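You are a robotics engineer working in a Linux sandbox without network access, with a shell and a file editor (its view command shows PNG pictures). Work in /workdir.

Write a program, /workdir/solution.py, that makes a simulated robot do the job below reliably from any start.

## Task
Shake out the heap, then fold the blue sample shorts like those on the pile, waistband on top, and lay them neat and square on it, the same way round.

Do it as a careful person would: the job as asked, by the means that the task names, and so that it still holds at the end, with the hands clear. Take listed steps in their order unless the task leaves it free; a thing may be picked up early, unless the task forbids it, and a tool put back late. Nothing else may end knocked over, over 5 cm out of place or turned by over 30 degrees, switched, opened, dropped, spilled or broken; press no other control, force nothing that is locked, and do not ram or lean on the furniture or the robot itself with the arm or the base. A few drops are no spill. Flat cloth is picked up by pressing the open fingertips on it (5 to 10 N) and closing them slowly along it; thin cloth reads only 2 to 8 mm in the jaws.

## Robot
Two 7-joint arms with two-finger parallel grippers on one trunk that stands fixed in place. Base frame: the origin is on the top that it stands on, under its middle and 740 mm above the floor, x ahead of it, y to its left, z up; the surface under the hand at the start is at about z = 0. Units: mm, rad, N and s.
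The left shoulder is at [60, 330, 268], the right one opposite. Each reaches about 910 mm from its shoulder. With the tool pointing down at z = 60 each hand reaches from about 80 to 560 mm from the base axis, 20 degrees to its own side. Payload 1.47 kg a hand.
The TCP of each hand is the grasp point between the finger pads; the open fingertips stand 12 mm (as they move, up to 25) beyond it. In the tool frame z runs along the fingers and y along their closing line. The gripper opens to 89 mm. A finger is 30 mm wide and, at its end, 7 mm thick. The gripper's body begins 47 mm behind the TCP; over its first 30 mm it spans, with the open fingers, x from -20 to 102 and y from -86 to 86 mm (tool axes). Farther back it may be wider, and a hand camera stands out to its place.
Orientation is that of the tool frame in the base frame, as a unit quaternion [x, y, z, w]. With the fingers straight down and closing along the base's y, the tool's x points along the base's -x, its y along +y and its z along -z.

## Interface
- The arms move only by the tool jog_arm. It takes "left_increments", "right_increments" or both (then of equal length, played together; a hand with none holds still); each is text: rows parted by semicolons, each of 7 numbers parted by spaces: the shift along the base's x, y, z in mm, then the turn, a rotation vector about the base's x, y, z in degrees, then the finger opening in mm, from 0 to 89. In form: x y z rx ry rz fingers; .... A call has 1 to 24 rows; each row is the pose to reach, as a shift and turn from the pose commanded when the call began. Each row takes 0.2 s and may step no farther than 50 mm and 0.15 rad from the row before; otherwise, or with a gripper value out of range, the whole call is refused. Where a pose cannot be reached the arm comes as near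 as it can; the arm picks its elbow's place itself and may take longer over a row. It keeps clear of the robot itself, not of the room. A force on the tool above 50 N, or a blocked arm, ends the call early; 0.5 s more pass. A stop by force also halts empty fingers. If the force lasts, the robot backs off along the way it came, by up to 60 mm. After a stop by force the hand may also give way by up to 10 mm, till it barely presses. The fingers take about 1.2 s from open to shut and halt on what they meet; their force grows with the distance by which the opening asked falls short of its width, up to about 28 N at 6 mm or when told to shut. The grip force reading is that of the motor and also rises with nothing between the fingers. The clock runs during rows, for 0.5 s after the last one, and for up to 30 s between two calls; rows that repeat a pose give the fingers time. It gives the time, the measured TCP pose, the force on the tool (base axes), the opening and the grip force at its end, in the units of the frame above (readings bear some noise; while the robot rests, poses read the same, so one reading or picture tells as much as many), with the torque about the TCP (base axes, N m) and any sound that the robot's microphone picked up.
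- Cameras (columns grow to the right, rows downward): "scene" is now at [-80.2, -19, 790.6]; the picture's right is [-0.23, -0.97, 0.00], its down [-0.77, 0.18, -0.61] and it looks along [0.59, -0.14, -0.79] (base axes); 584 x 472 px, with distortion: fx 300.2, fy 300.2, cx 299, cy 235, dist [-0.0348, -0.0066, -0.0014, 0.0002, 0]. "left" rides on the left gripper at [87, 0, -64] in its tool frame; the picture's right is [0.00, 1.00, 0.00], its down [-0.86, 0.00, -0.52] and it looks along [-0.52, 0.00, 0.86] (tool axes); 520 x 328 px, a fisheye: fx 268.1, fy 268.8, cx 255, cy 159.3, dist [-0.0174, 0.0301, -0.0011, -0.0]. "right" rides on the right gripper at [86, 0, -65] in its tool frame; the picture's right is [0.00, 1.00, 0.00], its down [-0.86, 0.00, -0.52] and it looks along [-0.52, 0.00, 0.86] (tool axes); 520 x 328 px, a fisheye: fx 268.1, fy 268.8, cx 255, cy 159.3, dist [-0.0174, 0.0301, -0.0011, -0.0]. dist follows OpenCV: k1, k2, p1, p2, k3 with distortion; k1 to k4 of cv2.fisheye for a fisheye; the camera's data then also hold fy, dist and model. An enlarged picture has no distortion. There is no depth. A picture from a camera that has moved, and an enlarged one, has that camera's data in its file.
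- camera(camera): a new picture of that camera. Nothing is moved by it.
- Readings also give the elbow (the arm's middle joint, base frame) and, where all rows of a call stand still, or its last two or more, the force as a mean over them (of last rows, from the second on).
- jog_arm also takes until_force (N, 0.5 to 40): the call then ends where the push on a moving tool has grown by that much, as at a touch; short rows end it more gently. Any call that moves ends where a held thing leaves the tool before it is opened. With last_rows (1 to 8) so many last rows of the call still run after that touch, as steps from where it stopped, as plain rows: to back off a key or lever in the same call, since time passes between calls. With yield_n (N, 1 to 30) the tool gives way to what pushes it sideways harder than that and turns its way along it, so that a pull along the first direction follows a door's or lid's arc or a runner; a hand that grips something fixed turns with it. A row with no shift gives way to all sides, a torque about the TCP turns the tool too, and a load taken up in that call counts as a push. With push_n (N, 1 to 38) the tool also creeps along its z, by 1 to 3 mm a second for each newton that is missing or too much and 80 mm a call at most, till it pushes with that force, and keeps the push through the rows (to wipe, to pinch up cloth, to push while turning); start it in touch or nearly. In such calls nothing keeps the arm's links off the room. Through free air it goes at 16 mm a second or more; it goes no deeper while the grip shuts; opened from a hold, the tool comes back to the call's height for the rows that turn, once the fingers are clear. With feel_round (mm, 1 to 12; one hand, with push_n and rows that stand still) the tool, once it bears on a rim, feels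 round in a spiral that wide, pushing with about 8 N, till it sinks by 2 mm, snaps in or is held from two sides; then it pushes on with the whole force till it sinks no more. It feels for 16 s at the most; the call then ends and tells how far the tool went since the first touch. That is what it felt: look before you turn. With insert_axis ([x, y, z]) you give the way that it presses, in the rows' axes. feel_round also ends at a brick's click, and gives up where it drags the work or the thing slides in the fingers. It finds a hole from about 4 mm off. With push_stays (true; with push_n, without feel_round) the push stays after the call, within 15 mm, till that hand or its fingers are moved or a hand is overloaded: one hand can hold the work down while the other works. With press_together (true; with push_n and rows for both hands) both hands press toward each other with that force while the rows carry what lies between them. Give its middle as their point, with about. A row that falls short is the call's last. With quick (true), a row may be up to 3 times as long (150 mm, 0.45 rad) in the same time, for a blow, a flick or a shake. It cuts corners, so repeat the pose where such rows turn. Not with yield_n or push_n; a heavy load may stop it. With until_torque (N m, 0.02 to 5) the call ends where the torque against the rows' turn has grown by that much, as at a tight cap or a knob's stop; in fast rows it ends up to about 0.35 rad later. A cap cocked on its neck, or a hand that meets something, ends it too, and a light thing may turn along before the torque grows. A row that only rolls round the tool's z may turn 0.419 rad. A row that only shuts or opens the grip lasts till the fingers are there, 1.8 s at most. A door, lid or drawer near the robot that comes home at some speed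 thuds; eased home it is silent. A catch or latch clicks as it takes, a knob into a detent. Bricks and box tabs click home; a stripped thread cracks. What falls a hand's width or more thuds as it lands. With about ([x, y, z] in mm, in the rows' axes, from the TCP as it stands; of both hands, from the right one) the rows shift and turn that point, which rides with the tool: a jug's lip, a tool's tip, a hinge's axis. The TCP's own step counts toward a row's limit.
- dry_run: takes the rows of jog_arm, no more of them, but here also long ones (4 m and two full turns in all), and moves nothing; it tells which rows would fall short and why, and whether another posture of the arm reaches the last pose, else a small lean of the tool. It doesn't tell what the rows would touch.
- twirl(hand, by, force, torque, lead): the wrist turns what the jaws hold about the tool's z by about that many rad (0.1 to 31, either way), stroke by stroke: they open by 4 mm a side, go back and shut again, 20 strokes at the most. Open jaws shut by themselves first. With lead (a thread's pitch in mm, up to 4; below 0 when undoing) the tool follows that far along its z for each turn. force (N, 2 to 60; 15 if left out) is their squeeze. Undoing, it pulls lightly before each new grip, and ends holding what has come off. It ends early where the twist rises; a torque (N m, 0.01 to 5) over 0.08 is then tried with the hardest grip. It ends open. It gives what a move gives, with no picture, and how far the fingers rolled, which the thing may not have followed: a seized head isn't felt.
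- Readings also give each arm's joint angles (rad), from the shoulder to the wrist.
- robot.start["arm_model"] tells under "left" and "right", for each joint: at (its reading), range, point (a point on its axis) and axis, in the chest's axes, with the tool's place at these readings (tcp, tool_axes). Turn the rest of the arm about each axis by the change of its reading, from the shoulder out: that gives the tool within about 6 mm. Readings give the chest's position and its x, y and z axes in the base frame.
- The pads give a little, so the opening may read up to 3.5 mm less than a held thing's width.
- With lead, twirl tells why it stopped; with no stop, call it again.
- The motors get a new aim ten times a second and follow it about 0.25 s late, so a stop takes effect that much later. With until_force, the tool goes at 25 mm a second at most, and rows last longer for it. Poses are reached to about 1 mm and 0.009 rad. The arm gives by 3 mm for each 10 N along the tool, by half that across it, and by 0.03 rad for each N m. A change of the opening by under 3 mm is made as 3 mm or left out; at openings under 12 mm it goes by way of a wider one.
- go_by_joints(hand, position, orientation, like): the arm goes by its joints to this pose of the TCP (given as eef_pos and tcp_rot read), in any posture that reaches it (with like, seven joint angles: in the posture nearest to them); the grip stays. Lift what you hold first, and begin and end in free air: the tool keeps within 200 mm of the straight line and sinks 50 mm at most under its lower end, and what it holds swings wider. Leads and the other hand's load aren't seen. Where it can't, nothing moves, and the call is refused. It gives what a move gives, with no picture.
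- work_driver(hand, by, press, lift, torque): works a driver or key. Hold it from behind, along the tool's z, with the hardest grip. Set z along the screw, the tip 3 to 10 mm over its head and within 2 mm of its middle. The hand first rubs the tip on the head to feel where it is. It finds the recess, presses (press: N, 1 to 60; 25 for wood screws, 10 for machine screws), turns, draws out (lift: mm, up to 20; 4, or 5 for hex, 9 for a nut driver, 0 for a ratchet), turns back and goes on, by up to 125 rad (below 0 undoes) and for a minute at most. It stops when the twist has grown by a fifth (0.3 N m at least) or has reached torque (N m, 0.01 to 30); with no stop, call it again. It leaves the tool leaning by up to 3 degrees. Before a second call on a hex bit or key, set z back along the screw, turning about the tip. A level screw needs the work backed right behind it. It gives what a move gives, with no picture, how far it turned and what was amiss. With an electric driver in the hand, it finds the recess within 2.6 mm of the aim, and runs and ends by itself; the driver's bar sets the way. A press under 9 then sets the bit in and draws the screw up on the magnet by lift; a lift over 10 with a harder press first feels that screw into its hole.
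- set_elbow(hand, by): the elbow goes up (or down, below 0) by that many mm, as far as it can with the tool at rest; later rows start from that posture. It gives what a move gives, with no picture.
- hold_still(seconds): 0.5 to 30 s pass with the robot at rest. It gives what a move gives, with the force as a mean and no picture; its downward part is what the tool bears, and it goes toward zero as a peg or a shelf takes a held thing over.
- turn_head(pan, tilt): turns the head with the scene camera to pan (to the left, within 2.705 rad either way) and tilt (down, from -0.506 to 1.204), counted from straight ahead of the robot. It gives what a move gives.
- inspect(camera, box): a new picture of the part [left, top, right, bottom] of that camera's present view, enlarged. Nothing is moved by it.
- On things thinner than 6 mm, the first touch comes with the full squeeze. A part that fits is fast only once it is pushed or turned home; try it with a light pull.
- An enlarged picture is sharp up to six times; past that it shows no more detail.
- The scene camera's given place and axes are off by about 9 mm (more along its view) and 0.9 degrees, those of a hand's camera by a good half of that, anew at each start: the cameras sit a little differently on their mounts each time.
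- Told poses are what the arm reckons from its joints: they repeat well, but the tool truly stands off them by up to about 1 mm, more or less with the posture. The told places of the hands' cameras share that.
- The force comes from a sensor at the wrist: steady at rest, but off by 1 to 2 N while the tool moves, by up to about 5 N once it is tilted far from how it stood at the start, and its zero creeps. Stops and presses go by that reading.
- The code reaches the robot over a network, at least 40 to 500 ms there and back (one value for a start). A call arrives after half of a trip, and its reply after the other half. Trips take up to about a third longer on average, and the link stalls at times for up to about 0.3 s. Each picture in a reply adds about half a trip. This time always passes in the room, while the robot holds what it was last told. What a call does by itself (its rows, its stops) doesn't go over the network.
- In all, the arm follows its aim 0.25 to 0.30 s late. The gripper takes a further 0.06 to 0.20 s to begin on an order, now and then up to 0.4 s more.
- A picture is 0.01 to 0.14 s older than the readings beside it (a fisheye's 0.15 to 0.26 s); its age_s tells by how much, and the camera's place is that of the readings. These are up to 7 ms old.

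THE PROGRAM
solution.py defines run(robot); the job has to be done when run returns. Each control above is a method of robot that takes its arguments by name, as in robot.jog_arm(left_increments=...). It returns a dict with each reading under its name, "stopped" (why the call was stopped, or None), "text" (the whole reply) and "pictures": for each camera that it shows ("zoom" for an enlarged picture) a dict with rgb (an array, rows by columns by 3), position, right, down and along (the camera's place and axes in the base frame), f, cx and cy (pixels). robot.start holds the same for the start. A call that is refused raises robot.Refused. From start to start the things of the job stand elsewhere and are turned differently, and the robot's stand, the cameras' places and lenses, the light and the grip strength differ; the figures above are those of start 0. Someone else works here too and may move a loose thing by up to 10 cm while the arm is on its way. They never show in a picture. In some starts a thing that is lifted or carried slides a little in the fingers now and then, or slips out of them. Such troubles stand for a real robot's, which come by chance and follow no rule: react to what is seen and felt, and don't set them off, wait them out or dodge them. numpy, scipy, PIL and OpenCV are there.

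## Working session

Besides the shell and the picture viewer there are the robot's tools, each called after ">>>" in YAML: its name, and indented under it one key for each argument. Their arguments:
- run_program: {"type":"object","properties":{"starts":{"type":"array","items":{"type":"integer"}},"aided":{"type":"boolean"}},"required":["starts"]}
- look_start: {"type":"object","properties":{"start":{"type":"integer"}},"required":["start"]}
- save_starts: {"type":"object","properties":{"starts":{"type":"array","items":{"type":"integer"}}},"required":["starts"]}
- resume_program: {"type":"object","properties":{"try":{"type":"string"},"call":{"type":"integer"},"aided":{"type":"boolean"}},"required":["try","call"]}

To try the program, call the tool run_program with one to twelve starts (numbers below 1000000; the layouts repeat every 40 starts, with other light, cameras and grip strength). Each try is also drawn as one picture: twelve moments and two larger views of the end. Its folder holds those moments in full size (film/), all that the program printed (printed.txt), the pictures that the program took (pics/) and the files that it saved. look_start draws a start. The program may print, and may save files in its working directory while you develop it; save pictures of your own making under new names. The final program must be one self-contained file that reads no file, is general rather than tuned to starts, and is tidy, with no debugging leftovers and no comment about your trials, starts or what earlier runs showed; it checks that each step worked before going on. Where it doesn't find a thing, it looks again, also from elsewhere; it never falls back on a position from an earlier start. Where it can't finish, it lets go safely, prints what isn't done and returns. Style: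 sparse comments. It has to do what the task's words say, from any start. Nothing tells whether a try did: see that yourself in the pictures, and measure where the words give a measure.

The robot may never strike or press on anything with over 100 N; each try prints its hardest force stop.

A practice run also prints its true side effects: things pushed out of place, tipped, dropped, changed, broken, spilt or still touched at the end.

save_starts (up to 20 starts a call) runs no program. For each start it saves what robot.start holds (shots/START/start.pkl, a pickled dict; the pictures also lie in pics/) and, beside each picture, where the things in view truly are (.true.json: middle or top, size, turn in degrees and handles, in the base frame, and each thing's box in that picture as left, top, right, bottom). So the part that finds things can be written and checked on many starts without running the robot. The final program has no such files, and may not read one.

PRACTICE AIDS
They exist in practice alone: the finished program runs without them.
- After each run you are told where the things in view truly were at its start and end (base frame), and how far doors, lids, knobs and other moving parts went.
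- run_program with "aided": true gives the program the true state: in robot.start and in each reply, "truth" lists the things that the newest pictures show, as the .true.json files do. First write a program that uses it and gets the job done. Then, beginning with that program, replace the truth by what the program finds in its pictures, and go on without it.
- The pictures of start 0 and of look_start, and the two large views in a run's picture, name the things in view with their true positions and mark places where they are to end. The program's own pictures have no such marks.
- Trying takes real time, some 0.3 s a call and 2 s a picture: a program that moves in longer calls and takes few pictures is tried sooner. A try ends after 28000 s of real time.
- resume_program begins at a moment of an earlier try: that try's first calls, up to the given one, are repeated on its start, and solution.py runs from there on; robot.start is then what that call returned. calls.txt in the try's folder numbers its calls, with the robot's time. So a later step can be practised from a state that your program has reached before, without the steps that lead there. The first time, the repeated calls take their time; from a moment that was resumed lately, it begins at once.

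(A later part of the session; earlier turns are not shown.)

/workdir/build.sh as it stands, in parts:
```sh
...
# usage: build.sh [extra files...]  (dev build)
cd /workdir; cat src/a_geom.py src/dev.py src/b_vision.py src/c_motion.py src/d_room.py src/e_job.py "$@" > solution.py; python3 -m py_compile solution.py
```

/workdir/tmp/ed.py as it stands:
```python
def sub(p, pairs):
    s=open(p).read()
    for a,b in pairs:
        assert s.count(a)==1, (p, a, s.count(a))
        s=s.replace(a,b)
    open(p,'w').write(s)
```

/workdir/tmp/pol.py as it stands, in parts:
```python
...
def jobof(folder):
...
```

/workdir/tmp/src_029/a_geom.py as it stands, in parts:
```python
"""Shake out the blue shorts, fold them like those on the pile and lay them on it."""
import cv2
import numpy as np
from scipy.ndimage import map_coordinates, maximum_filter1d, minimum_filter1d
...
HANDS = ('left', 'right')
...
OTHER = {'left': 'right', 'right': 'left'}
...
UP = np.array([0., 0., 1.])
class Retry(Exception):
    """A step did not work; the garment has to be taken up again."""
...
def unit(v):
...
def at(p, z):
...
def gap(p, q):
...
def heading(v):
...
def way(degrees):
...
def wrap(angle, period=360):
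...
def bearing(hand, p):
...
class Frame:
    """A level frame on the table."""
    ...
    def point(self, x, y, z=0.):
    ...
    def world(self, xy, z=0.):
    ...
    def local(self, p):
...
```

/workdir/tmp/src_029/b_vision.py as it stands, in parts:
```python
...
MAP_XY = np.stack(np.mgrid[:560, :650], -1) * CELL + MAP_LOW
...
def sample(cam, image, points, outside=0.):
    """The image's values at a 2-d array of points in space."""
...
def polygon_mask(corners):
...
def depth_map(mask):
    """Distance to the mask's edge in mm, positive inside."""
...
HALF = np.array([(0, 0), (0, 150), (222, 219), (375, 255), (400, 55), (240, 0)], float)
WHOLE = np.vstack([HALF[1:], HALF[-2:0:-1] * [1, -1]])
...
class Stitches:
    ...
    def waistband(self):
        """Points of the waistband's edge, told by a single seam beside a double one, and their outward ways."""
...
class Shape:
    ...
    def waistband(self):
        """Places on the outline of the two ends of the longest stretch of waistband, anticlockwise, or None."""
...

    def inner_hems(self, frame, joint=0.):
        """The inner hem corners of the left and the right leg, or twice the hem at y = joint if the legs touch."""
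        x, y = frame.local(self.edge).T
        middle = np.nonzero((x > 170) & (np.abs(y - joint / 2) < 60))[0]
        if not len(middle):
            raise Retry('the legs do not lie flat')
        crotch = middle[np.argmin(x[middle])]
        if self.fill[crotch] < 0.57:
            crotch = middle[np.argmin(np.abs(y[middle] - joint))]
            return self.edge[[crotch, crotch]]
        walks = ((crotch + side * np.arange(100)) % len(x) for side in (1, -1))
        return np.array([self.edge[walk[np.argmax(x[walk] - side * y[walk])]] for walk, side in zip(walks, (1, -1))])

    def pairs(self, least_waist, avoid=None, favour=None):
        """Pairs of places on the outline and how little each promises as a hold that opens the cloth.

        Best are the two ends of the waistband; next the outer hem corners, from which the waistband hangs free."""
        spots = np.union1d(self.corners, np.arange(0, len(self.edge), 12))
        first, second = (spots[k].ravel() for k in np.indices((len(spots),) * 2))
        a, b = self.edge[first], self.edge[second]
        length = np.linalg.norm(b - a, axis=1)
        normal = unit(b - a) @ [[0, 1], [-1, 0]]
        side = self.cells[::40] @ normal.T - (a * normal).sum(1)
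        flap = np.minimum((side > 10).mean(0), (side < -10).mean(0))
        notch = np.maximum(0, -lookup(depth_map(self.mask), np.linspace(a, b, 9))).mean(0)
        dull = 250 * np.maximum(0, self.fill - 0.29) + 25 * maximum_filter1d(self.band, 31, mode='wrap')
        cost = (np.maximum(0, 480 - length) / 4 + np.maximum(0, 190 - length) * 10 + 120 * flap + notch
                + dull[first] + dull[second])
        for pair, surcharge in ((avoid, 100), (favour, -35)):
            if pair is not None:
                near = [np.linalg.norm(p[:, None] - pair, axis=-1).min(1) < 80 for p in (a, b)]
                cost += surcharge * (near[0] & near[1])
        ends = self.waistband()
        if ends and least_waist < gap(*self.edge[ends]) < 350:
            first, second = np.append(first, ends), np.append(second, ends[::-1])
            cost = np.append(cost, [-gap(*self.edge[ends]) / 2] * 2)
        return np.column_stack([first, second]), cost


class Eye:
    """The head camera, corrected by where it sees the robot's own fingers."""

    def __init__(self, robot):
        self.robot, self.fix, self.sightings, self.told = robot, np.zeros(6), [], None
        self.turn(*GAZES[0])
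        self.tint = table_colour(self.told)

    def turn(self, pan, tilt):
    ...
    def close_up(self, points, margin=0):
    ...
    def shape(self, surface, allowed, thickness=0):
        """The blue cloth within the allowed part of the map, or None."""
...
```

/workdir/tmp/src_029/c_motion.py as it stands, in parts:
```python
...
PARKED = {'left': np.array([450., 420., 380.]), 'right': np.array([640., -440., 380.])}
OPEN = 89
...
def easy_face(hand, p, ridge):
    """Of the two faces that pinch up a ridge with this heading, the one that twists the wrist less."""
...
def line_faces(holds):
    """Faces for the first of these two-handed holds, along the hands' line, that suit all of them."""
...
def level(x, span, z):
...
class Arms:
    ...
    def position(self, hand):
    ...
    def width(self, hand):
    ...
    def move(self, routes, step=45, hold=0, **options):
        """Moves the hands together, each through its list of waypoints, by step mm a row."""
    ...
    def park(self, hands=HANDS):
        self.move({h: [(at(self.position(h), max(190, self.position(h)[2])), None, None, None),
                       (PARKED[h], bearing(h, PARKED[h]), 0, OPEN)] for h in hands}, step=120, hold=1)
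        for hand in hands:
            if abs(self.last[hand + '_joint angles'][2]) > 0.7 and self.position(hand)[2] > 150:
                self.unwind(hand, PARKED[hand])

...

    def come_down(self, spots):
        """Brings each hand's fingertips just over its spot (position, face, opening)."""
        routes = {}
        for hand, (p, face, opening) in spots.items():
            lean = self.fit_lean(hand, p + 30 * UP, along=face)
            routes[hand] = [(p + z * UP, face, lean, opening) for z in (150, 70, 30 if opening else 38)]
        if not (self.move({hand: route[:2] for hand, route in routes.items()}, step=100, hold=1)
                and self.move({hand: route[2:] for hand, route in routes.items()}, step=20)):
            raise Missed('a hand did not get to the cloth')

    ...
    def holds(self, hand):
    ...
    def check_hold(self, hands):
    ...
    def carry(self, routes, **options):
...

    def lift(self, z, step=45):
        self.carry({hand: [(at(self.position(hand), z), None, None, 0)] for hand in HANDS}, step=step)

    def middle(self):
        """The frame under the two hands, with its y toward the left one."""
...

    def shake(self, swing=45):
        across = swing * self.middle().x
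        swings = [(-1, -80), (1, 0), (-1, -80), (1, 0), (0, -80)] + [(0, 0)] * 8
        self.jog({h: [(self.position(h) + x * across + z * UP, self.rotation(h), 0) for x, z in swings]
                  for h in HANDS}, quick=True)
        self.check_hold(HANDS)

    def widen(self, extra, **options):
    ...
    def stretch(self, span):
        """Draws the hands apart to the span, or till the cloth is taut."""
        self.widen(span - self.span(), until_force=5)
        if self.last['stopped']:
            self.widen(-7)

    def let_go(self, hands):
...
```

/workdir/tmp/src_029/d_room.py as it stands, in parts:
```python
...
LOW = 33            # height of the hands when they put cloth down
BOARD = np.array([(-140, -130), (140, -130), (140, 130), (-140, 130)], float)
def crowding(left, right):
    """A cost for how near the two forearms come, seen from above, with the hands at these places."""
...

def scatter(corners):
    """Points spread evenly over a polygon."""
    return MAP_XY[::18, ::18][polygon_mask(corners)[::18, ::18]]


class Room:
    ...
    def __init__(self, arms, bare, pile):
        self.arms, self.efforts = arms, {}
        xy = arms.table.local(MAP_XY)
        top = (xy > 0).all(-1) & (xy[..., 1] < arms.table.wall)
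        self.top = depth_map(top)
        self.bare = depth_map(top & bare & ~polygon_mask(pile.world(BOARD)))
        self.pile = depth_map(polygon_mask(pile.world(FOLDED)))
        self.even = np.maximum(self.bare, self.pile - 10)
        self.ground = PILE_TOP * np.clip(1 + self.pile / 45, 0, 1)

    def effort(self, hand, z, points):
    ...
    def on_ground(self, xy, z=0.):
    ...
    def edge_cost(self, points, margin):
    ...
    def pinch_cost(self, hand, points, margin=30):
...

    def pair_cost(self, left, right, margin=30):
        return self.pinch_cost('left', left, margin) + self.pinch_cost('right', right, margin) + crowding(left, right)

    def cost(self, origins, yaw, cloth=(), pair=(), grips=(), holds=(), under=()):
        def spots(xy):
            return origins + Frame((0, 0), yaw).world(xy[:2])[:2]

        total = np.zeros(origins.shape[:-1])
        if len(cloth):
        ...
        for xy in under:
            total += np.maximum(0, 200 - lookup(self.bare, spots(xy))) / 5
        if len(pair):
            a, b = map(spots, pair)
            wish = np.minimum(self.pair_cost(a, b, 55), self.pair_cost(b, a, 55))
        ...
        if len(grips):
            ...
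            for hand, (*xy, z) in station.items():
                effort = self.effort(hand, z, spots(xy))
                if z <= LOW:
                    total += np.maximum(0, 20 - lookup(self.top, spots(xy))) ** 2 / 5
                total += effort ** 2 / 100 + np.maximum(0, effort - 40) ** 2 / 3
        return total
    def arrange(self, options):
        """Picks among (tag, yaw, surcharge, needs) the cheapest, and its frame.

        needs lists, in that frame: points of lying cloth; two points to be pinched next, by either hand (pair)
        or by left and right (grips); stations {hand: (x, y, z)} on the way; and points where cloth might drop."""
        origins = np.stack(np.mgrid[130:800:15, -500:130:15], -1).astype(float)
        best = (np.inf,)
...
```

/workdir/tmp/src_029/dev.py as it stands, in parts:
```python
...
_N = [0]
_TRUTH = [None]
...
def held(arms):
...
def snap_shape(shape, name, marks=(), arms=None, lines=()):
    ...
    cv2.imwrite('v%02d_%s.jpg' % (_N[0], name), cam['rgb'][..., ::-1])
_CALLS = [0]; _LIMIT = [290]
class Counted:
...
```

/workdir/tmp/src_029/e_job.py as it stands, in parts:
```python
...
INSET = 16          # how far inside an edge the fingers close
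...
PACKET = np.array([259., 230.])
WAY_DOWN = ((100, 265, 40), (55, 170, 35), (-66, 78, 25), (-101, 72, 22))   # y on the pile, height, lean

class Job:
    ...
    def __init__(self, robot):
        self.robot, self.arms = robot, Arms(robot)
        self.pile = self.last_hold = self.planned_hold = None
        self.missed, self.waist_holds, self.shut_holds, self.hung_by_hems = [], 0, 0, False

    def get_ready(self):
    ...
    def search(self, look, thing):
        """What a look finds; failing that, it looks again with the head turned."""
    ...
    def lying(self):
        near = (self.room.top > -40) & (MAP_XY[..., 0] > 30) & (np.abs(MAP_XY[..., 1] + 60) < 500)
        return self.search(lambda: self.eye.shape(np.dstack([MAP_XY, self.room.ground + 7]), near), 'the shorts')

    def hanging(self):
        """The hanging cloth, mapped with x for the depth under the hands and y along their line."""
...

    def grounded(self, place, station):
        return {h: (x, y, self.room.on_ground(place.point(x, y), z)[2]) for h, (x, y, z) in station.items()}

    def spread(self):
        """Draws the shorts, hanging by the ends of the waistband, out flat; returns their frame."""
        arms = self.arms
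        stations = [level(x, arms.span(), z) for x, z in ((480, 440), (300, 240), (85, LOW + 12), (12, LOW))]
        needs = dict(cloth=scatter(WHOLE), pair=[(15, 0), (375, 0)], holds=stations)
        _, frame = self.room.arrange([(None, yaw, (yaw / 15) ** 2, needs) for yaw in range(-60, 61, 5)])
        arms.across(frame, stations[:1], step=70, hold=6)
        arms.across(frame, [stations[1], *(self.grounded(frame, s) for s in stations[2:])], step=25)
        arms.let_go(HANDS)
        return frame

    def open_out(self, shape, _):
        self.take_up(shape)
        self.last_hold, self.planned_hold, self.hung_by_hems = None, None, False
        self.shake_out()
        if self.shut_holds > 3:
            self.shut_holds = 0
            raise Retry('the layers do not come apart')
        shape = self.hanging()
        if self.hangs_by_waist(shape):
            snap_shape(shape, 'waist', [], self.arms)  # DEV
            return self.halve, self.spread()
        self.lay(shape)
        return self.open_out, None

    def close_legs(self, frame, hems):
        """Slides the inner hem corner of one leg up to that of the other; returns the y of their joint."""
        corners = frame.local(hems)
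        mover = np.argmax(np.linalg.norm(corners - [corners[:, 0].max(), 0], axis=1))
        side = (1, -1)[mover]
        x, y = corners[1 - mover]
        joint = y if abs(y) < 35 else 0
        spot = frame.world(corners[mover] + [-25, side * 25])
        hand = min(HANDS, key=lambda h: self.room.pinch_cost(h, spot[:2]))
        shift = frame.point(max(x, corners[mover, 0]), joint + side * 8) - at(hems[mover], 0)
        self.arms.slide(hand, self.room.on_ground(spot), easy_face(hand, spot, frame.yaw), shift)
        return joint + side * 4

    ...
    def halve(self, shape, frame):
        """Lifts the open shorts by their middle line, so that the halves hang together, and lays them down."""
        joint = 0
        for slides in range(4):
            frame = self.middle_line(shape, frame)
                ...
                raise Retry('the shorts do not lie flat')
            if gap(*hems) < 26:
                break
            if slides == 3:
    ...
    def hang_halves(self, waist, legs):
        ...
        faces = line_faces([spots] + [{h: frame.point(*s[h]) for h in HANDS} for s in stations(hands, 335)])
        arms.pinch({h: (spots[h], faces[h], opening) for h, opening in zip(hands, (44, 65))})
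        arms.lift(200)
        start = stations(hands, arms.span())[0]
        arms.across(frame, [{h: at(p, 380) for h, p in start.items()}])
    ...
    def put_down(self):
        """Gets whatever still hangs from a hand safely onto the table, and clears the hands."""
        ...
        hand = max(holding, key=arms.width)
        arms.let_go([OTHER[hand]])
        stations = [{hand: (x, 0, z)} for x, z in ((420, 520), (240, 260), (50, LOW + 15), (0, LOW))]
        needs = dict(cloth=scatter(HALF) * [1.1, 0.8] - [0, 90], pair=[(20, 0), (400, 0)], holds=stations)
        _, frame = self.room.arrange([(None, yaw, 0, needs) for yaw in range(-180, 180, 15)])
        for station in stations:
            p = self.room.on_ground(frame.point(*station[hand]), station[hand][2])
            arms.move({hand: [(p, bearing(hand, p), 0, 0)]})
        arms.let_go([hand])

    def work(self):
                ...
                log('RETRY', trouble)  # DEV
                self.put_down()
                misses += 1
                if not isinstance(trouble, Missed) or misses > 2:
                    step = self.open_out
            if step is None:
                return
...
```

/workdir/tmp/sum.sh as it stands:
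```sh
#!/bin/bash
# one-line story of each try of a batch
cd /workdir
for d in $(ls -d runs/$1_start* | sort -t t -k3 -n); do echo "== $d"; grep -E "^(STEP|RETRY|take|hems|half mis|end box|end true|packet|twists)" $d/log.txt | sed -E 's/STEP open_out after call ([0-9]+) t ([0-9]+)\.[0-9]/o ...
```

```bash
cd /workdir; python3 - <<'E'
import re
exec(open('tmp/ed.py').read())
s=open('src/b_vision.py').read()
i=s.index("    def pairs(self"); j=s.index("class Eye:")
s=s[:i].rstrip()+"\n\n\n"+s[j:]
i=s.index("    def inner_hems(self"); j=s.index("class Eye:")
s=s[:i]+'''    def inner_hems(self, frame, joint=None):
        """The inner hem corners of the left and the right leg; twice the same point if the legs meet at y = joint."""
        x, y = frame.local(self.edge).T
        notch = np.nonzero((x > 170) & (np.abs(y) < 60))[0]
        if not len(notch):
            raise Retry('the legs do not lie flat')
        crotch = notch[np.argmin(x[notch])]
        walks = ((crotch + side * np.arange(100)) % len(x) for side in (1, -1))
        hems = np.array([walk[np.argmax(x[walk] - side * y[walk])] for walk, side in zip(walks, (1, -1))])
        if self.fill[crotch] > 0.57 and x[hems].min() - x[crotch] > 30:
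            return self.edge[hems]
        if joint is None:
            raise Retry('one leg lies over the other')
        hem = notch[np.argmin(np.abs(y[notch] - joint))]
        return self.edge[[hem, hem]]


'''+s[j:]
open('src/b_vision.py','w').write(s)

sub('src/c_motion.py',[
('''        self.move({h: [(at(self.position(h), max(190, self.position(h)[2])), None, None, None),
                       (PARKED[h], bearing(h, PARKED[h]), 0, OPEN)] for h in hands}, step=120, hold=1)
        for hand in hands:
''','''        def go(movers):
            return self.move({h: [(at(self.position(h), max(190, self.position(h)[2])), None, None, None),
                                  (PARKED[h], bearing(h, PARKED[h]), 0, OPEN)] for h in movers}, step=120, hold=1)

        if not go(hands):
            for hand in hands * 2:
                go([hand])
        for hand in hands:
'''),
('''    def lift(self, z, step=45):
        self.carry({hand: [(at(self.position(hand), z), None, None, 0)] for hand in HANDS}, step=step)
''','''    def shut(self):
        return [hand for hand in HANDS if self.opening[hand] == 0]

    def lift(self, z, step=45):
        self.carry({hand: [(at(self.position(hand), z), None, None, 0)] for hand in self.shut()}, step=step)
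'''),
('''    def shake(self, swing=45):
        across = swing * self.middle().x
''','''    def shake(self, swing=45):
        hands = self.shut()
        across = swing * (self.middle().x if len(hands) == 2 else way(bearing(hands[0], self.position(hands[0])) + 90))
'''),
('''(0, -80)] + [(0, 0)] * 8''','''(0, -80)] + [(0, 0)] * 3'''),
('''                  for h in HANDS}, quick=True)
        self.check_hold(HANDS)''','''                  for h in hands}, quick=True)
        self.check_hold(hands)'''),
('''        self.widen(span - self.span(), until_force=5)
        if self.last['stopped']:
            self.widen(-7)''','''        if span > self.span() + 10:
            self.widen(span - self.span(), until_force=5)
            if self.last['stopped']:
                self.widen(-7)'''),
('''    def come_down(self, spots):''','''    def lead(self, hand, points, face, **options):
        """Carries with one hand through the points, facing as nearly that way as the wrist allows."""
        turn = wrap(face - bearing(hand, points[-1]))
        route = [(p, bearing(hand, p) + np.clip(turn, -120, 120), 0, 0) for p in points]
        self.carry({hand: route}, **options)

    def come_down(self, spots):'''),
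])

sub('src/d_room.py',[
('''def scatter(corners):''','''def crowding_parked(hand, points):
    places = {hand: points, OTHER[hand]: PARKED[OTHER[hand]][:2]}
    return crowding(places['left'], places['right'])


def scatter(corners):'''),
('''    def pair_cost(self''','''    def lone_cost(self, hand, points):
        return self.pinch_cost(hand, points) + crowding_parked(hand, points)

    def pair_cost(self'''),
("cloth=(), pair=(), grips=()","cloth=(), pairs=(), grips=()"),
('''        if len(pair):
            a, b''','''        for pair in pairs:
            a, b'''),
('''                effort = self.effort(hand, z, spots(xy))
''','''                effort = self.effort(hand, z, spots(xy))
                if len(station) == 1:
                    total += crowding_parked(hand, spots(xy))
'''),
('''points of lying cloth; two points to be pinched next, by either hand (pair)
        or by left and right (grips);''','''points of lying cloth; two points to be pinched next, by either hand (pairs)
        or by left and right (grips);'''),
("np.mgrid[130:800:15, -500:130:15]","np.mgrid[130:800:15, -500:220:15]"),
])

s=open('src/e_job.py').read()
i=s.index("    def hanging(self)"); j=s.index("    def close_legs(self")
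s=s[:i]+'''    def grounded(self, place, station):
        return {h: (x, y, self.room.on_ground(place.point(x, y), z)[2]) for h, (x, y, z) in station.items()}

    def pinch(self, spots):
        """Pinches at {hand: (point, face)}, and remembers where the fingers came up empty."""
        try:
            self.arms.pinch({h: (self.room.on_ground(p), face, 44) for h, (p, face) in spots.items()})
        except Missed:
            self.missed += [p for h, (p, _) in spots.items() if not self.arms.holds(h)]
            raise
        self.missed = []

    def pinch_spots(self, shape, bulk):
        """For each place on the outline: where to pinch it, and a surcharge. A thick heap seems larger than it is."""
        far = np.maximum(0, -(shape.inward * unit(shape.edge - self.eye.told['position'][:2])).sum(1))
        misses = sum(np.linalg.norm(shape.edge - p[:2], axis=1) < 70 for p in self.missed)
        spots = shape.edge + (INSET + 6 * far + bulk * (8 + 22 * far) + 12 * misses)[:, None] * shape.inward
        deeper = 12 * np.argmin([self.room.edge_cost(spots + 12 * k * shape.inward, 30) + 8 * k for k in range(5)], 0)
        return spots + deeper[:, None] * shape.inward, 25 * misses + 0.7 * deeper

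    def shake_out(self, widest):
        """Lifts the cloth over the table with both hands, draws it taut and shakes it."""
        arms = self.arms
        span = min(arms.span(), widest)
        needs = dict(under=[(0, 0)], holds=[level(45, widest, 520), level(-45, widest, 440)])
        _, place = self.room.arrange([(None, yaw, (yaw / 15) ** 2, needs) for yaw in range(-40, 41, 10)])
        arms.lift(160, step=80)
        arms.across(place, [level(0, span, 520)], step=80, hold=1)
        arms.stretch(widest)
        arms.shake()
        snap_hang(self)  # DEV

    def lay(self, sides, cloth, pairs):
        """Draws the cloth onto the table with both hands; returns a frame with its x toward the trailing edge."""
        arms = self.arms
        span, options = arms.span(), []
        for side in sides:
            stations = [level(side * x, span if z > 100 else min(span, 440), z) for x, z in SHEET_WAY]
            needs = dict(cloth=cloth * [side, 1], pairs=np.array(pairs) * [side, 1], holds=stations)
            options += [((side, stations), yaw, (yaw / 15) ** 2, needs) for yaw in range(-60, 61, 5)]
        (side, (start, *way_down)), place = self.room.arrange(options)
        arms.across(place, [start], step=70, hold=6)
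        arms.across(place, [self.grounded(place, s) for s in way_down], step=28)
        self.released = [arms.position(h) for h in HANDS]
        arms.let_go(HANDS)
        return Frame(place.origin, place.yaw + 90 - 90 * side)

    def lay_strip(self, hand, trail=0, shake=False):
        """Hangs the cloth from one hand and draws it onto the table, the lowest corner trailing."""
        arms = self.arms
        stations = [{hand: (x, 0, z)} for x, z in STRIP_WAY]
        needs = dict(cloth=scatter(STRIP), pairs=[[(10, 0), (440, 0)]], holds=stations, under=[(320, 0)])
        _, frame = self.room.arrange([(None, yaw, 0, needs) for yaw in range(-180, 180, 10)])
        start, *way_down = (frame.point(*self.grounded(frame, s)[hand]) for s in stations)
        face = frame.yaw - trail
        arms.lift(max(200, arms.position(hand)[2]), step=80)
        if shake:
            arms.lead(hand, [at(way_down[0], start[2])], face, step=80)
            arms.shake()
            snap_hang(self)  # DEV
        arms.lead(hand, [start], face, step=45, hold=6)
        arms.lead(hand, way_down, face, step=40)
        self.released = [arms.position(hand)]
        arms.let_go([hand])
        return frame

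    def hang_by_one(self, shape, wish, bulk):
        spots, cost = self.pinch_spots(shape, bulk)
        cost = np.array([cost + wish + self.room.lone_cost(hand, spots) for hand in HANDS])
        which, i = np.unravel_index(np.argmin(cost), cost.shape)
        hand, inward = HANDS[which], heading(shape.inward[i])
        log('take one %.2f' % shape.share, hand)  # DEV
        snap_shape(shape, 'lie', [spots[i]])  # DEV
        face = easy_face(hand, spots[i], inward)
        self.pinch({hand: (spots[i], face)})
        self.strips, self.sheets = self.strips + 1, 0
        return self.open_out, self.lay_strip(hand, inward - face, shake=True)

    def hang_by_two(self, shape, wishes):
        spots, cost = self.pinch_spots(shape, 0.2)
        some = np.arange(0, len(spots), 3)
        left, right = (some[k].ravel() for k in np.indices((len(some),) * 2))
        cost = (np.minimum(wishes[0][left] + wishes[1][right], wishes[1][left] + wishes[0][right])
                + cost[left] + cost[right] + self.room.pair_cost(spots[left], spots[right]))
        pair = left[np.argmin(cost)], right[np.argmin(cost)]
        log('take two %.2f' % shape.share, round(gap(*spots[list(pair)])))  # DEV
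        snap_shape(shape, 'lie', spots[list(pair)])  # DEV
        self.pinch({h: (spots[i], easy_face(h, spots[i], heading(shape.inward[i]))) for h, i in zip(HANDS, pair)})
        self.sheets, self.waist_holds = self.sheets + 1, 0
        self.shake_out(HEM_SPAN)
        return self.open_out, self.lay((1, -1), scatter(BY_HEMS), [[(335, 125), (335, -125)]])

    def spread(self, shape, ends):
        """Takes both ends of the waistband and draws the shorts out flat, the same side up."""
        along = unit(ends[1] - ends[0])
        down = along @ [[0, 1], [-1, 0]]
        spots = ends + np.array([18 * along + 28 * down, -18 * along + 28 * down])
        side = 1
        if self.room.pair_cost(*spots[::-1]) < self.room.pair_cost(*spots):
            spots, side = spots[::-1], -1
        log('take waist %.2f' % shape.share, round(gap(*ends)), 'side', side)  # DEV
        snap_shape(shape, 'lie', spots)  # DEV
        spots = {h: at(p, 0) for h, p in zip(HANDS, spots)}
        faces = line_faces([spots, {h: np.array(p) for h, p in level(400, 260, 0).items()}])
        self.waist_holds += 1
        self.pinch({h: (spots[h], faces[h]) for h in HANDS})
        self.shake_out(330)
        return self.halve, self.lay([side], scatter(WHOLE) - [25, 0], [[(-10, 0), (350, 0)]])

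    def open_out(self, shape, frame):
        """Works from corner to corner: what hung lowest is a corner, and hung by both hems the waistband is free."""
        ends = shape.waistband()
        least = 185 if self.sheets and not self.waist_holds else (230, 245, 270, np.inf)[min(self.waist_holds, 3)]
        if ends and least < gap(*shape.edge[ends]) < 350:
            return self.spread(shape, shape.edge[ends])
        dull = 250 * np.maximum(0, shape.fill - 0.29)
        if frame is None:
            self.strips = 0
            return self.hang_by_one(shape, dull, np.clip((0.55 - shape.share) / 0.25, 0, 1))
        low = dull + 70 * maximum_filter1d(shape.band, 31, mode='wrap') - frame.local(shape.edge)[:, 0]
        lowest = shape.edge[np.argmin(low)]
        kept = max(self.released, key=lambda p: gap(p, lowest))
        log('length', round(gap(kept, lowest)))  # DEV
        if gap(kept, lowest) < (440 if self.strips == 1 and not self.sheets else 370) or self.sheets >= 3:
            return self.hang_by_one(shape, low, 0.2)
        return self.hang_by_two(shape, (low, dull + 0.7 * np.linalg.norm(shape.edge - kept[:2], axis=1)))

'''+s[j:]
open('src/e_job.py','w').write(s)
sub('src/e_job.py',[
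('''        self.pile = self.last_hold = self.planned_hold = None
        self.missed, self.waist_holds, self.shut_holds, self.hung_by_hems = [], 0, 0, False
''','''        self.pile, self.missed, self.released = None, [], []
        self.strips = self.sheets = self.waist_holds = 0
'''),
('''WAY_DOWN = (''','''HEM_SPAN = 480
STRIP = np.array([(0, -30), (250, -90), (490, -70), (490, 70), (250, 90), (0, 30)], float)
BY_HEMS = np.array([(0, -230), (360, -150), (360, 150), (0, 230)], float)
STRIP_WAY = ((510, 600), (320, 430), (45, LOW + 25), (0, LOW))              # x, height
SHEET_WAY = ((440, 450), (240, 240), (40, LOW + 10), (0, LOW))
WAY_DOWN = ('''),
("        joint = 0\n","        joint = None\n"),
('''        arms.let_go([OTHER[hand]])
        stations = [{hand: (x, 0, z)} for x, z in ((420, 520), (240, 260), (50, LOW + 15), (0, LOW))]
        needs = dict(cloth=scatter(HALF) * [1.1, 0.8] - [0, 90], pair=[(20, 0), (400, 0)], holds=stations)
        _, frame = self.room.arrange([(None, yaw, 0, needs) for yaw in range(-180, 180, 15)])
        for station in stations:
            p = self.room.on_ground(frame.point(*station[hand]), station[hand][2])
            arms.move({hand: [(p, bearing(hand, p), 0, 0)]})
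        arms.let_go([hand])
''','''        arms.let_go([OTHER[hand]])
        self.strips, self.sheets = 1, 0
        return self.lay_strip(hand)
'''),
('''                self.put_down()
                misses += 1
                if not isinstance(trouble, Missed) or misses > 2:
                    step = self.open_out
''','''                strip = self.put_down()
                misses += 1
                if not isinstance(trouble, Missed) or misses > 2:
                    step, frame = self.open_out, strip
'''),
('''        arms.pinch({h: (spots[h], faces[h], opening) for h, opening in zip(hands, (44, 65))})
''','''        arms.pinch({h: (spots[h], faces[h], opening) for h, opening in zip(hands, (44, 65))})
        log('widths waist %.1f legs %.1f' % tuple(arms.width(h) for h in hands))  # DEV
'''),
])
open('src/dev.py','a').write('''
def snap_hang(job):
    arms = job.arms; hands = arms.shut()
    if len(hands) == 2: place = arms.middle()
    else:
        p = arms.position(hands[0]); place = Frame(p, heading(p - job.eye.told['position']))
    depth, y = np.mgrid[-80:620:1., 350:-350:-1.][..., None]
    surface = place.origin + y * place.y + (arms.position(hands[0])[2] - depth) * UP
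    cam = job.eye.close_up(surface[::20, ::20].reshape(-1, 3))
    im = sample(cam, cam['rgb'], surface)[..., ::-1]
    im = np.pad(np.clip(im * 150 / max(60, np.percentile(im[im > 0], 60)), 0, 255).astype(np.uint8), ((40, 60), (50, 50), (0, 0)))
    t = _TRUTH[0]; text = held(arms) + (' %d' % arms.span() if len(hands) == 2 else '')
    if t:
        d = arms.position(hands[0])[2] - np.array(t['own_corners'])[:, 2]; text += ' ' + ' '.join('%d' % v for v in d)
    log('HANG', text)
    cv2.putText(im, text, (55, 85), 0, 1.2, (0, 255, 255), 3)
    _N[0] += 1
    cv2.imwrite('v%02d_hang.jpg' % _N[0], im)
''')
E
./build.sh; cat > tmp/l4.py <<'E'
exec(open('/workdir/tmp/pol.py').read().split("if  __name__")[0])
import time
class Stop(Exception): pass
for folder in sys.argv[1:]:
    _l=log; log=lambda *a:None; j=jobof('/workdir/runs/'+folder)
    orig=j.room.arrange; out=[]
    def arr(options):
        t=time.time(); tag,place=orig(options); o=place.origin[None,:2]
        needs=[n for tg,y,s,n in options if tg is tag][0]
        out.append('(%d,%d,%d) c%d p%d h%s %.1fs'%(*place.origin[:2],place.yaw,j.room.cost(o,place.yaw,cloth=needs['cloth'])[0],j.room.cost(o,place.yaw,pairs=needs['pairs'])[0],[int(j.room.cost(o,place.yaw,holds=[h])[0]) for h in needs['holds']],time.time()-t))
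        raise Stop
    j.room.arrange=arr
    def go(name,f):
        try: f()
        except Stop: print('  ',name,out[-1])
    print(folder,j.arms.table.yaw,j.pile.origin)
    go('strip L',lambda:j.lay_strip('left')); go('strip R',lambda:j.lay_strip('right'))
    j.arms.span=lambda:480
    for s in (1,-1): go('sheet %d'%s,lambda:j.lay((s,), scatter(BY_HEMS), [[(335, 125), (335, -125)]]))
    j.arms.span=lambda:265
    for s in (1,-1): go('spread %d'%s,lambda:j.lay([s], scatter(WHOLE) - [25, 0], [[(-10, 0), (350, 0)]]))
    log=_l
E
python3 tmp/l4.py 029_start3 029_start4 029_start22 029_start5 029_start8 029_start11 029_start14
```

```text
029_start3 90.0 [304. 152.   0.]
   strip L (505,145,110) c4 p1 h[1, 0, 0, 0] 0.9s
   strip R (505,85,-110) c2 p0 h[0, 0, 0, 0] 0.8s
   sheet 1 (190,205,-5) c33 p89 h[4, 0, 3, 20] 0.8s
   sheet -1 (580,205,0) c50 p162 h[348, 0, 0, 672] 0.7s
   spread 1 (175,-80,10) c17 p35 h[3, 0, 2, 24] 0.9s
   spread -1 (565,-5,0) c36 p248 h[78, 0, 0, 270] 0.9s
029_start4 90.0 [303. 276.   0.]
   strip L (505,-245,130) c1 p0 h[0, 0, 0, 2] 0.9s
   strip R (475,175,-110) c0 p1 h[0, 0, 0, 0] 0.8s
   sheet 1 (190,205,-5) c28 p67 h[4, 0, 3, 20] 0.8s
   sheet -1 (580,205,0) c46 p227 h[348, 0, 0, 608] 0.8s
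   spread 1 (175,-50,10) c6 p38 h[3, 0, 1, 13] 0.9s
   spread -1 (565,-5,0) c22 p214 h[78, 0, 0, 230] 0.9s
029_start22 90.0 [315. 147.   0.]
   strip L (505,205,110) c1 p3 h[1, 0, 0, 0] 0.8s
   strip R (520,145,-110) c4 p9 h[0, 0, 0, 0] 0.8s
   sheet 1 (190,25,-5) c25 p64 h[2, 0, 8, 37] 0.8s
   sheet -1 (580,205,0) c49 p162 h[348, 0, 0, 608] 0.7s
   spread 1 (175,-50,10) c22 p38 h[3, 0, 1, 13] 0.8s
   spread -1 (565,-5,0) c35 p283 h[78, 0, 0, 230] 0.8s
029_start5 135.0 [287.  97.   0.]
   strip L (325,-275,60) c4 p9 h[10, 0, 0, 3] 0.8s
   strip R (460,-440,80) c0 p0 h[20, 0, 0, 0] 0.8s
   sheet 1 (295,-245,30) c5 p0 h[17, 0, 1, 5] 0.8s
   sheet -1 (655,25,45) c4 p53 h[14, 0, 1, 5] 0.7s
   spread 1 (310,-170,25) c10 p0 h[20, 0, 0, 3] 0.8s
   spread -1 (685,-50,30) c5 p11 h[28, 0, 0, 0] 0.8s
029_start8 135.0 [213. 165.   0.]
   strip L (700,-140,170) c1 p1 h[2, 0, 2, 7] 0.9s
   strip R (730,-170,160) c1 p0 h[1, 0, 0, 0] 0.7s
   sheet 1 (250,-215,15) c1 p0 h[9, 0, 0, 1] 0.8s
   sheet -1 (640,10,45) c1 p0 h[158, 0, 0, 150] 0.7s
   spread 1 (295,-215,30) c0 p5 h[15, 0, 0, 0] 0.7s
   spread -1 (625,-200,-30) c1 p0 h[11, 5, 0, 2] 0.7s
029_start11 135.0 [213. 156.   0.]
   strip L (700,-155,170) c0 p0 h[3, 0, 3, 9] 0.7s
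   strip R (430,130,-90) c0 p0 h[1, 0, 0, 0] 0.7s
   sheet 1 (265,-245,20) c0 p0 h[12, 0, 0, 0] 0.7s
   sheet -1 (640,10,45) c0 p0 h[158, 0, 0, 133] 0.6s
   spread 1 (295,-200,30) c1 p3 h[15, 0, 0, 0] 0.7s
   spread -1 (655,-215,-25) c0 p0 h[20, 4, 1, 5] 0.7s
029_start14 135.0 [184. 159.   0.]
   strip L (715,-140,170) c0 p0 h[2, 0, 3, 10] 0.7s
   strip R (430,130,-90) c0 p0 h[1, 0, 0, 0] 0.7s
   sheet 1 (250,-215,15) c1 p0 h[9, 0, 0, 2] 0.7s
   sheet -1 (640,10,45) c0 p0 h[158, 0, 0, 114] 0.6s
   spread 1 (280,-185,30) c0 p5 h[13, 0, 0, 0] 0.7s
   spread -1 (625,-200,-30) c0 p0 h[12, 5, 0, 2] 0.7s
```

```bash
cd /workdir; python3 - <<'E'
exec(open('tmp/ed.py').read())
sub('src/d_room.py',[
("np.mgrid[130:800:15, -500:220:15]","np.mgrid[130:800:15, -500:150:15]"),
("        self.bare = depth_map(top & bare & ~polygon_mask(pile.world(BOARD)))\n","        self.view = (self.top > -40) & (MAP_XY[..., 0] > 30) & (np.abs(MAP_XY[..., 1] + 60) < 500)\n        self.bare = depth_map(top & self.view & bare & ~polygon_mask(pile.world(BOARD)))\n"),
])
sub('src/e_job.py',[
('''        near = (self.room.top > -40) & (MAP_XY[..., 0] > 30) & (np.abs(MAP_XY[..., 1] + 60) < 500)
        return self.search(lambda: self.eye.shape(np.dstack([MAP_XY, self.room.ground + 7]), near), 'the shorts')''',
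'''        surface = np.dstack([MAP_XY, self.room.ground + 7])
        return self.search(lambda: self.eye.shape(surface, self.room.view), 'the shorts')'''),
('''        for side in sides:
            stations = [level(side * x, span if z > 100 else min(span, 440), z) for x, z in SHEET_WAY]
''','''        for (side, extra), (scale, haste) in product(sides.items(), ((1, 0), (0.85, 30))):
            stations = [level(side * scale * x, span if z > 100 else min(span, 440), z) for x, z in SHEET_WAY]
'''),
("yaw, (yaw / 15) ** 2, needs) for yaw in range(-60, 61, 5)]\n        (side","yaw, extra + haste + (yaw / 15) ** 2, needs) for yaw in range(-60, 61, 6)]\n        (side"),
("self.lay((1, -1), scatter","self.lay({1: 0, -1: 0}, scatter"),
("self.lay([side], scatter","self.lay({side: 0, -side: 80}, scatter"),
("SHEET_WAY = ((440, 450), (240, 240), (40, LOW + 10), (0, LOW))","SHEET_WAY = ((435, 425), (245, 240), (40, LOW + 10), (0, LOW))"),
("        arms.across(place, [start], step=70, hold=6)\n        arms.across(place, [self.grounded(place, s) for s in way_down], step=28)","        log('lay side', side, 'of', sides, 'travel', start['left'][0])  # DEV\n        arms.across(place, [{h: at(p, 470) for h, p in start.items()}], step=70, hold=4)\n        arms.across(place, [start] + [self.grounded(place, s) for s in way_down], step=28)"),
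])
sub('src/a_geom.py',[("import cv2\n","from itertools import product\n\nimport cv2\n")])
s=open('tmp/l4.py').read().replace("j.lay((s,)","j.lay({s:0}").replace("j.lay([s]","j.lay({s:0}")
open('tmp/l4.py','w').write(s)
E
./build.sh; python3 tmp/l4.py 029_start3 029_start4 029_start22 029_start5 029_start8
```

```text
029_start3 90.0 [304. 152.   0.]
   strip L (475,-95,90) c10 p0 h[2, 0, 0, 0] 0.6s
   strip R (505,85,-110) c2 p0 h[0, 0, 0, 0] 0.6s
   sheet 1 (190,25,-6) c22 p92 h[0, 0, 8, 33] 1.0s
   sheet -1 (550,-5,0) c18 p99 h[31, 0, 0, 48] 0.9s
   spread 1 (175,-50,6) c18 p51 h[0, 0, 2, 7] 1.0s
   spread -1 (520,-95,-6) c15 p72 h[15, 0, 0, 0] 1.0s
029_start4 90.0 [303. 276.   0.]
   strip L (505,-245,130) c1 p0 h[0, 0, 0, 2] 0.6s
   strip R (475,145,-110) c0 p2 h[0, 0, 0, 0] 0.5s
   sheet 1 (190,25,-6) c8 p70 h[0, 0, 8, 33] 0.9s
   sheet -1 (550,-5,0) c3 p52 h[31, 0, 0, 32] 0.9s
   spread 1 (175,-50,6) c4 p45 h[0, 0, 2, 7] 1.0s
   spread -1 (520,-95,-6) c2 p60 h[15, 0, 0, 0] 1.0s
029_start22 90.0 [315. 147.   0.]
   strip L (475,-65,90) c14 p0 h[3, 0, 0, 0] 0.6s
   strip R (520,145,-110) c4 p9 h[0, 0, 0, 0] 0.6s
   sheet 1 (190,25,-6) c25 p69 h[0, 0, 8, 33] 1.0s
   sheet -1 (550,-5,0) c21 p179 h[31, 0, 0, 32] 0.9s
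   spread 1 (175,-65,6) c17 p41 h[0, 0, 2, 13] 1.0s
   spread -1 (520,-95,-6) c17 p57 h[15, 0, 0, 0] 1.0s
029_start5 135.0 [287.  97.   0.]
   strip L (325,-275,60) c4 p9 h[10, 0, 0, 3] 0.6s
   strip R (460,-440,80) c0 p0 h[20, 0, 0, 0] 0.6s
   sheet 1 (310,-260,30) c2 p0 h[13, 0, 0, 3] 1.0s
   sheet -1 (625,-5,42) c5 p2 h[2, 0, 0, 1] 0.9s
   spread 1 (325,-185,30) c9 p0 h[14, 0, 0, 1] 1.1s
   spread -1 (655,-35,36) c4 p1 h[7, 0, 0, 0] 1.1s
029_start8 135.0 [213. 165.   0.]
   strip L (700,-140,170) c1 p1 h[2, 0, 2, 7] 0.6s
   strip R (730,-170,160) c1 p0 h[1, 0, 0, 0] 0.6s
   sheet 1 (265,-230,18) c0 p0 h[6, 0, 0, 0] 1.0s
   sheet -1 (610,-5,42) c0 p0 h[2, 0, 0, 0] 1.0s
   spread 1 (295,-215,30) c0 p5 h[8, 0, 0, 0] 1.1s
   spread -1 (625,-200,-30) c1 p0 h[13, 6, 0, 2] 1.1s
```

```bash
cd /workdir; python3 - <<'E'
exec(open('tmp/ed.py').read())
sub('src/dev.py',[("_LIMIT = [290]","_LIMIT = [200]; _STOP = ['halve']")])
sub('src/e_job.py',[("            if gap(*hems) < 26:\n","            if 'halve' in _STOP: return None, None  # DEV\n            if gap(*hems) < 26:\n")])
E
./build.sh; python3 -m pyflakes solution.py 2>/dev/null | head; sed -i 's/STEP|RETRY|take|/STEP|RETRY|take|HANG|length|lay side|widths|/' tmp/sum.sh
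```

```text
(no output)
```

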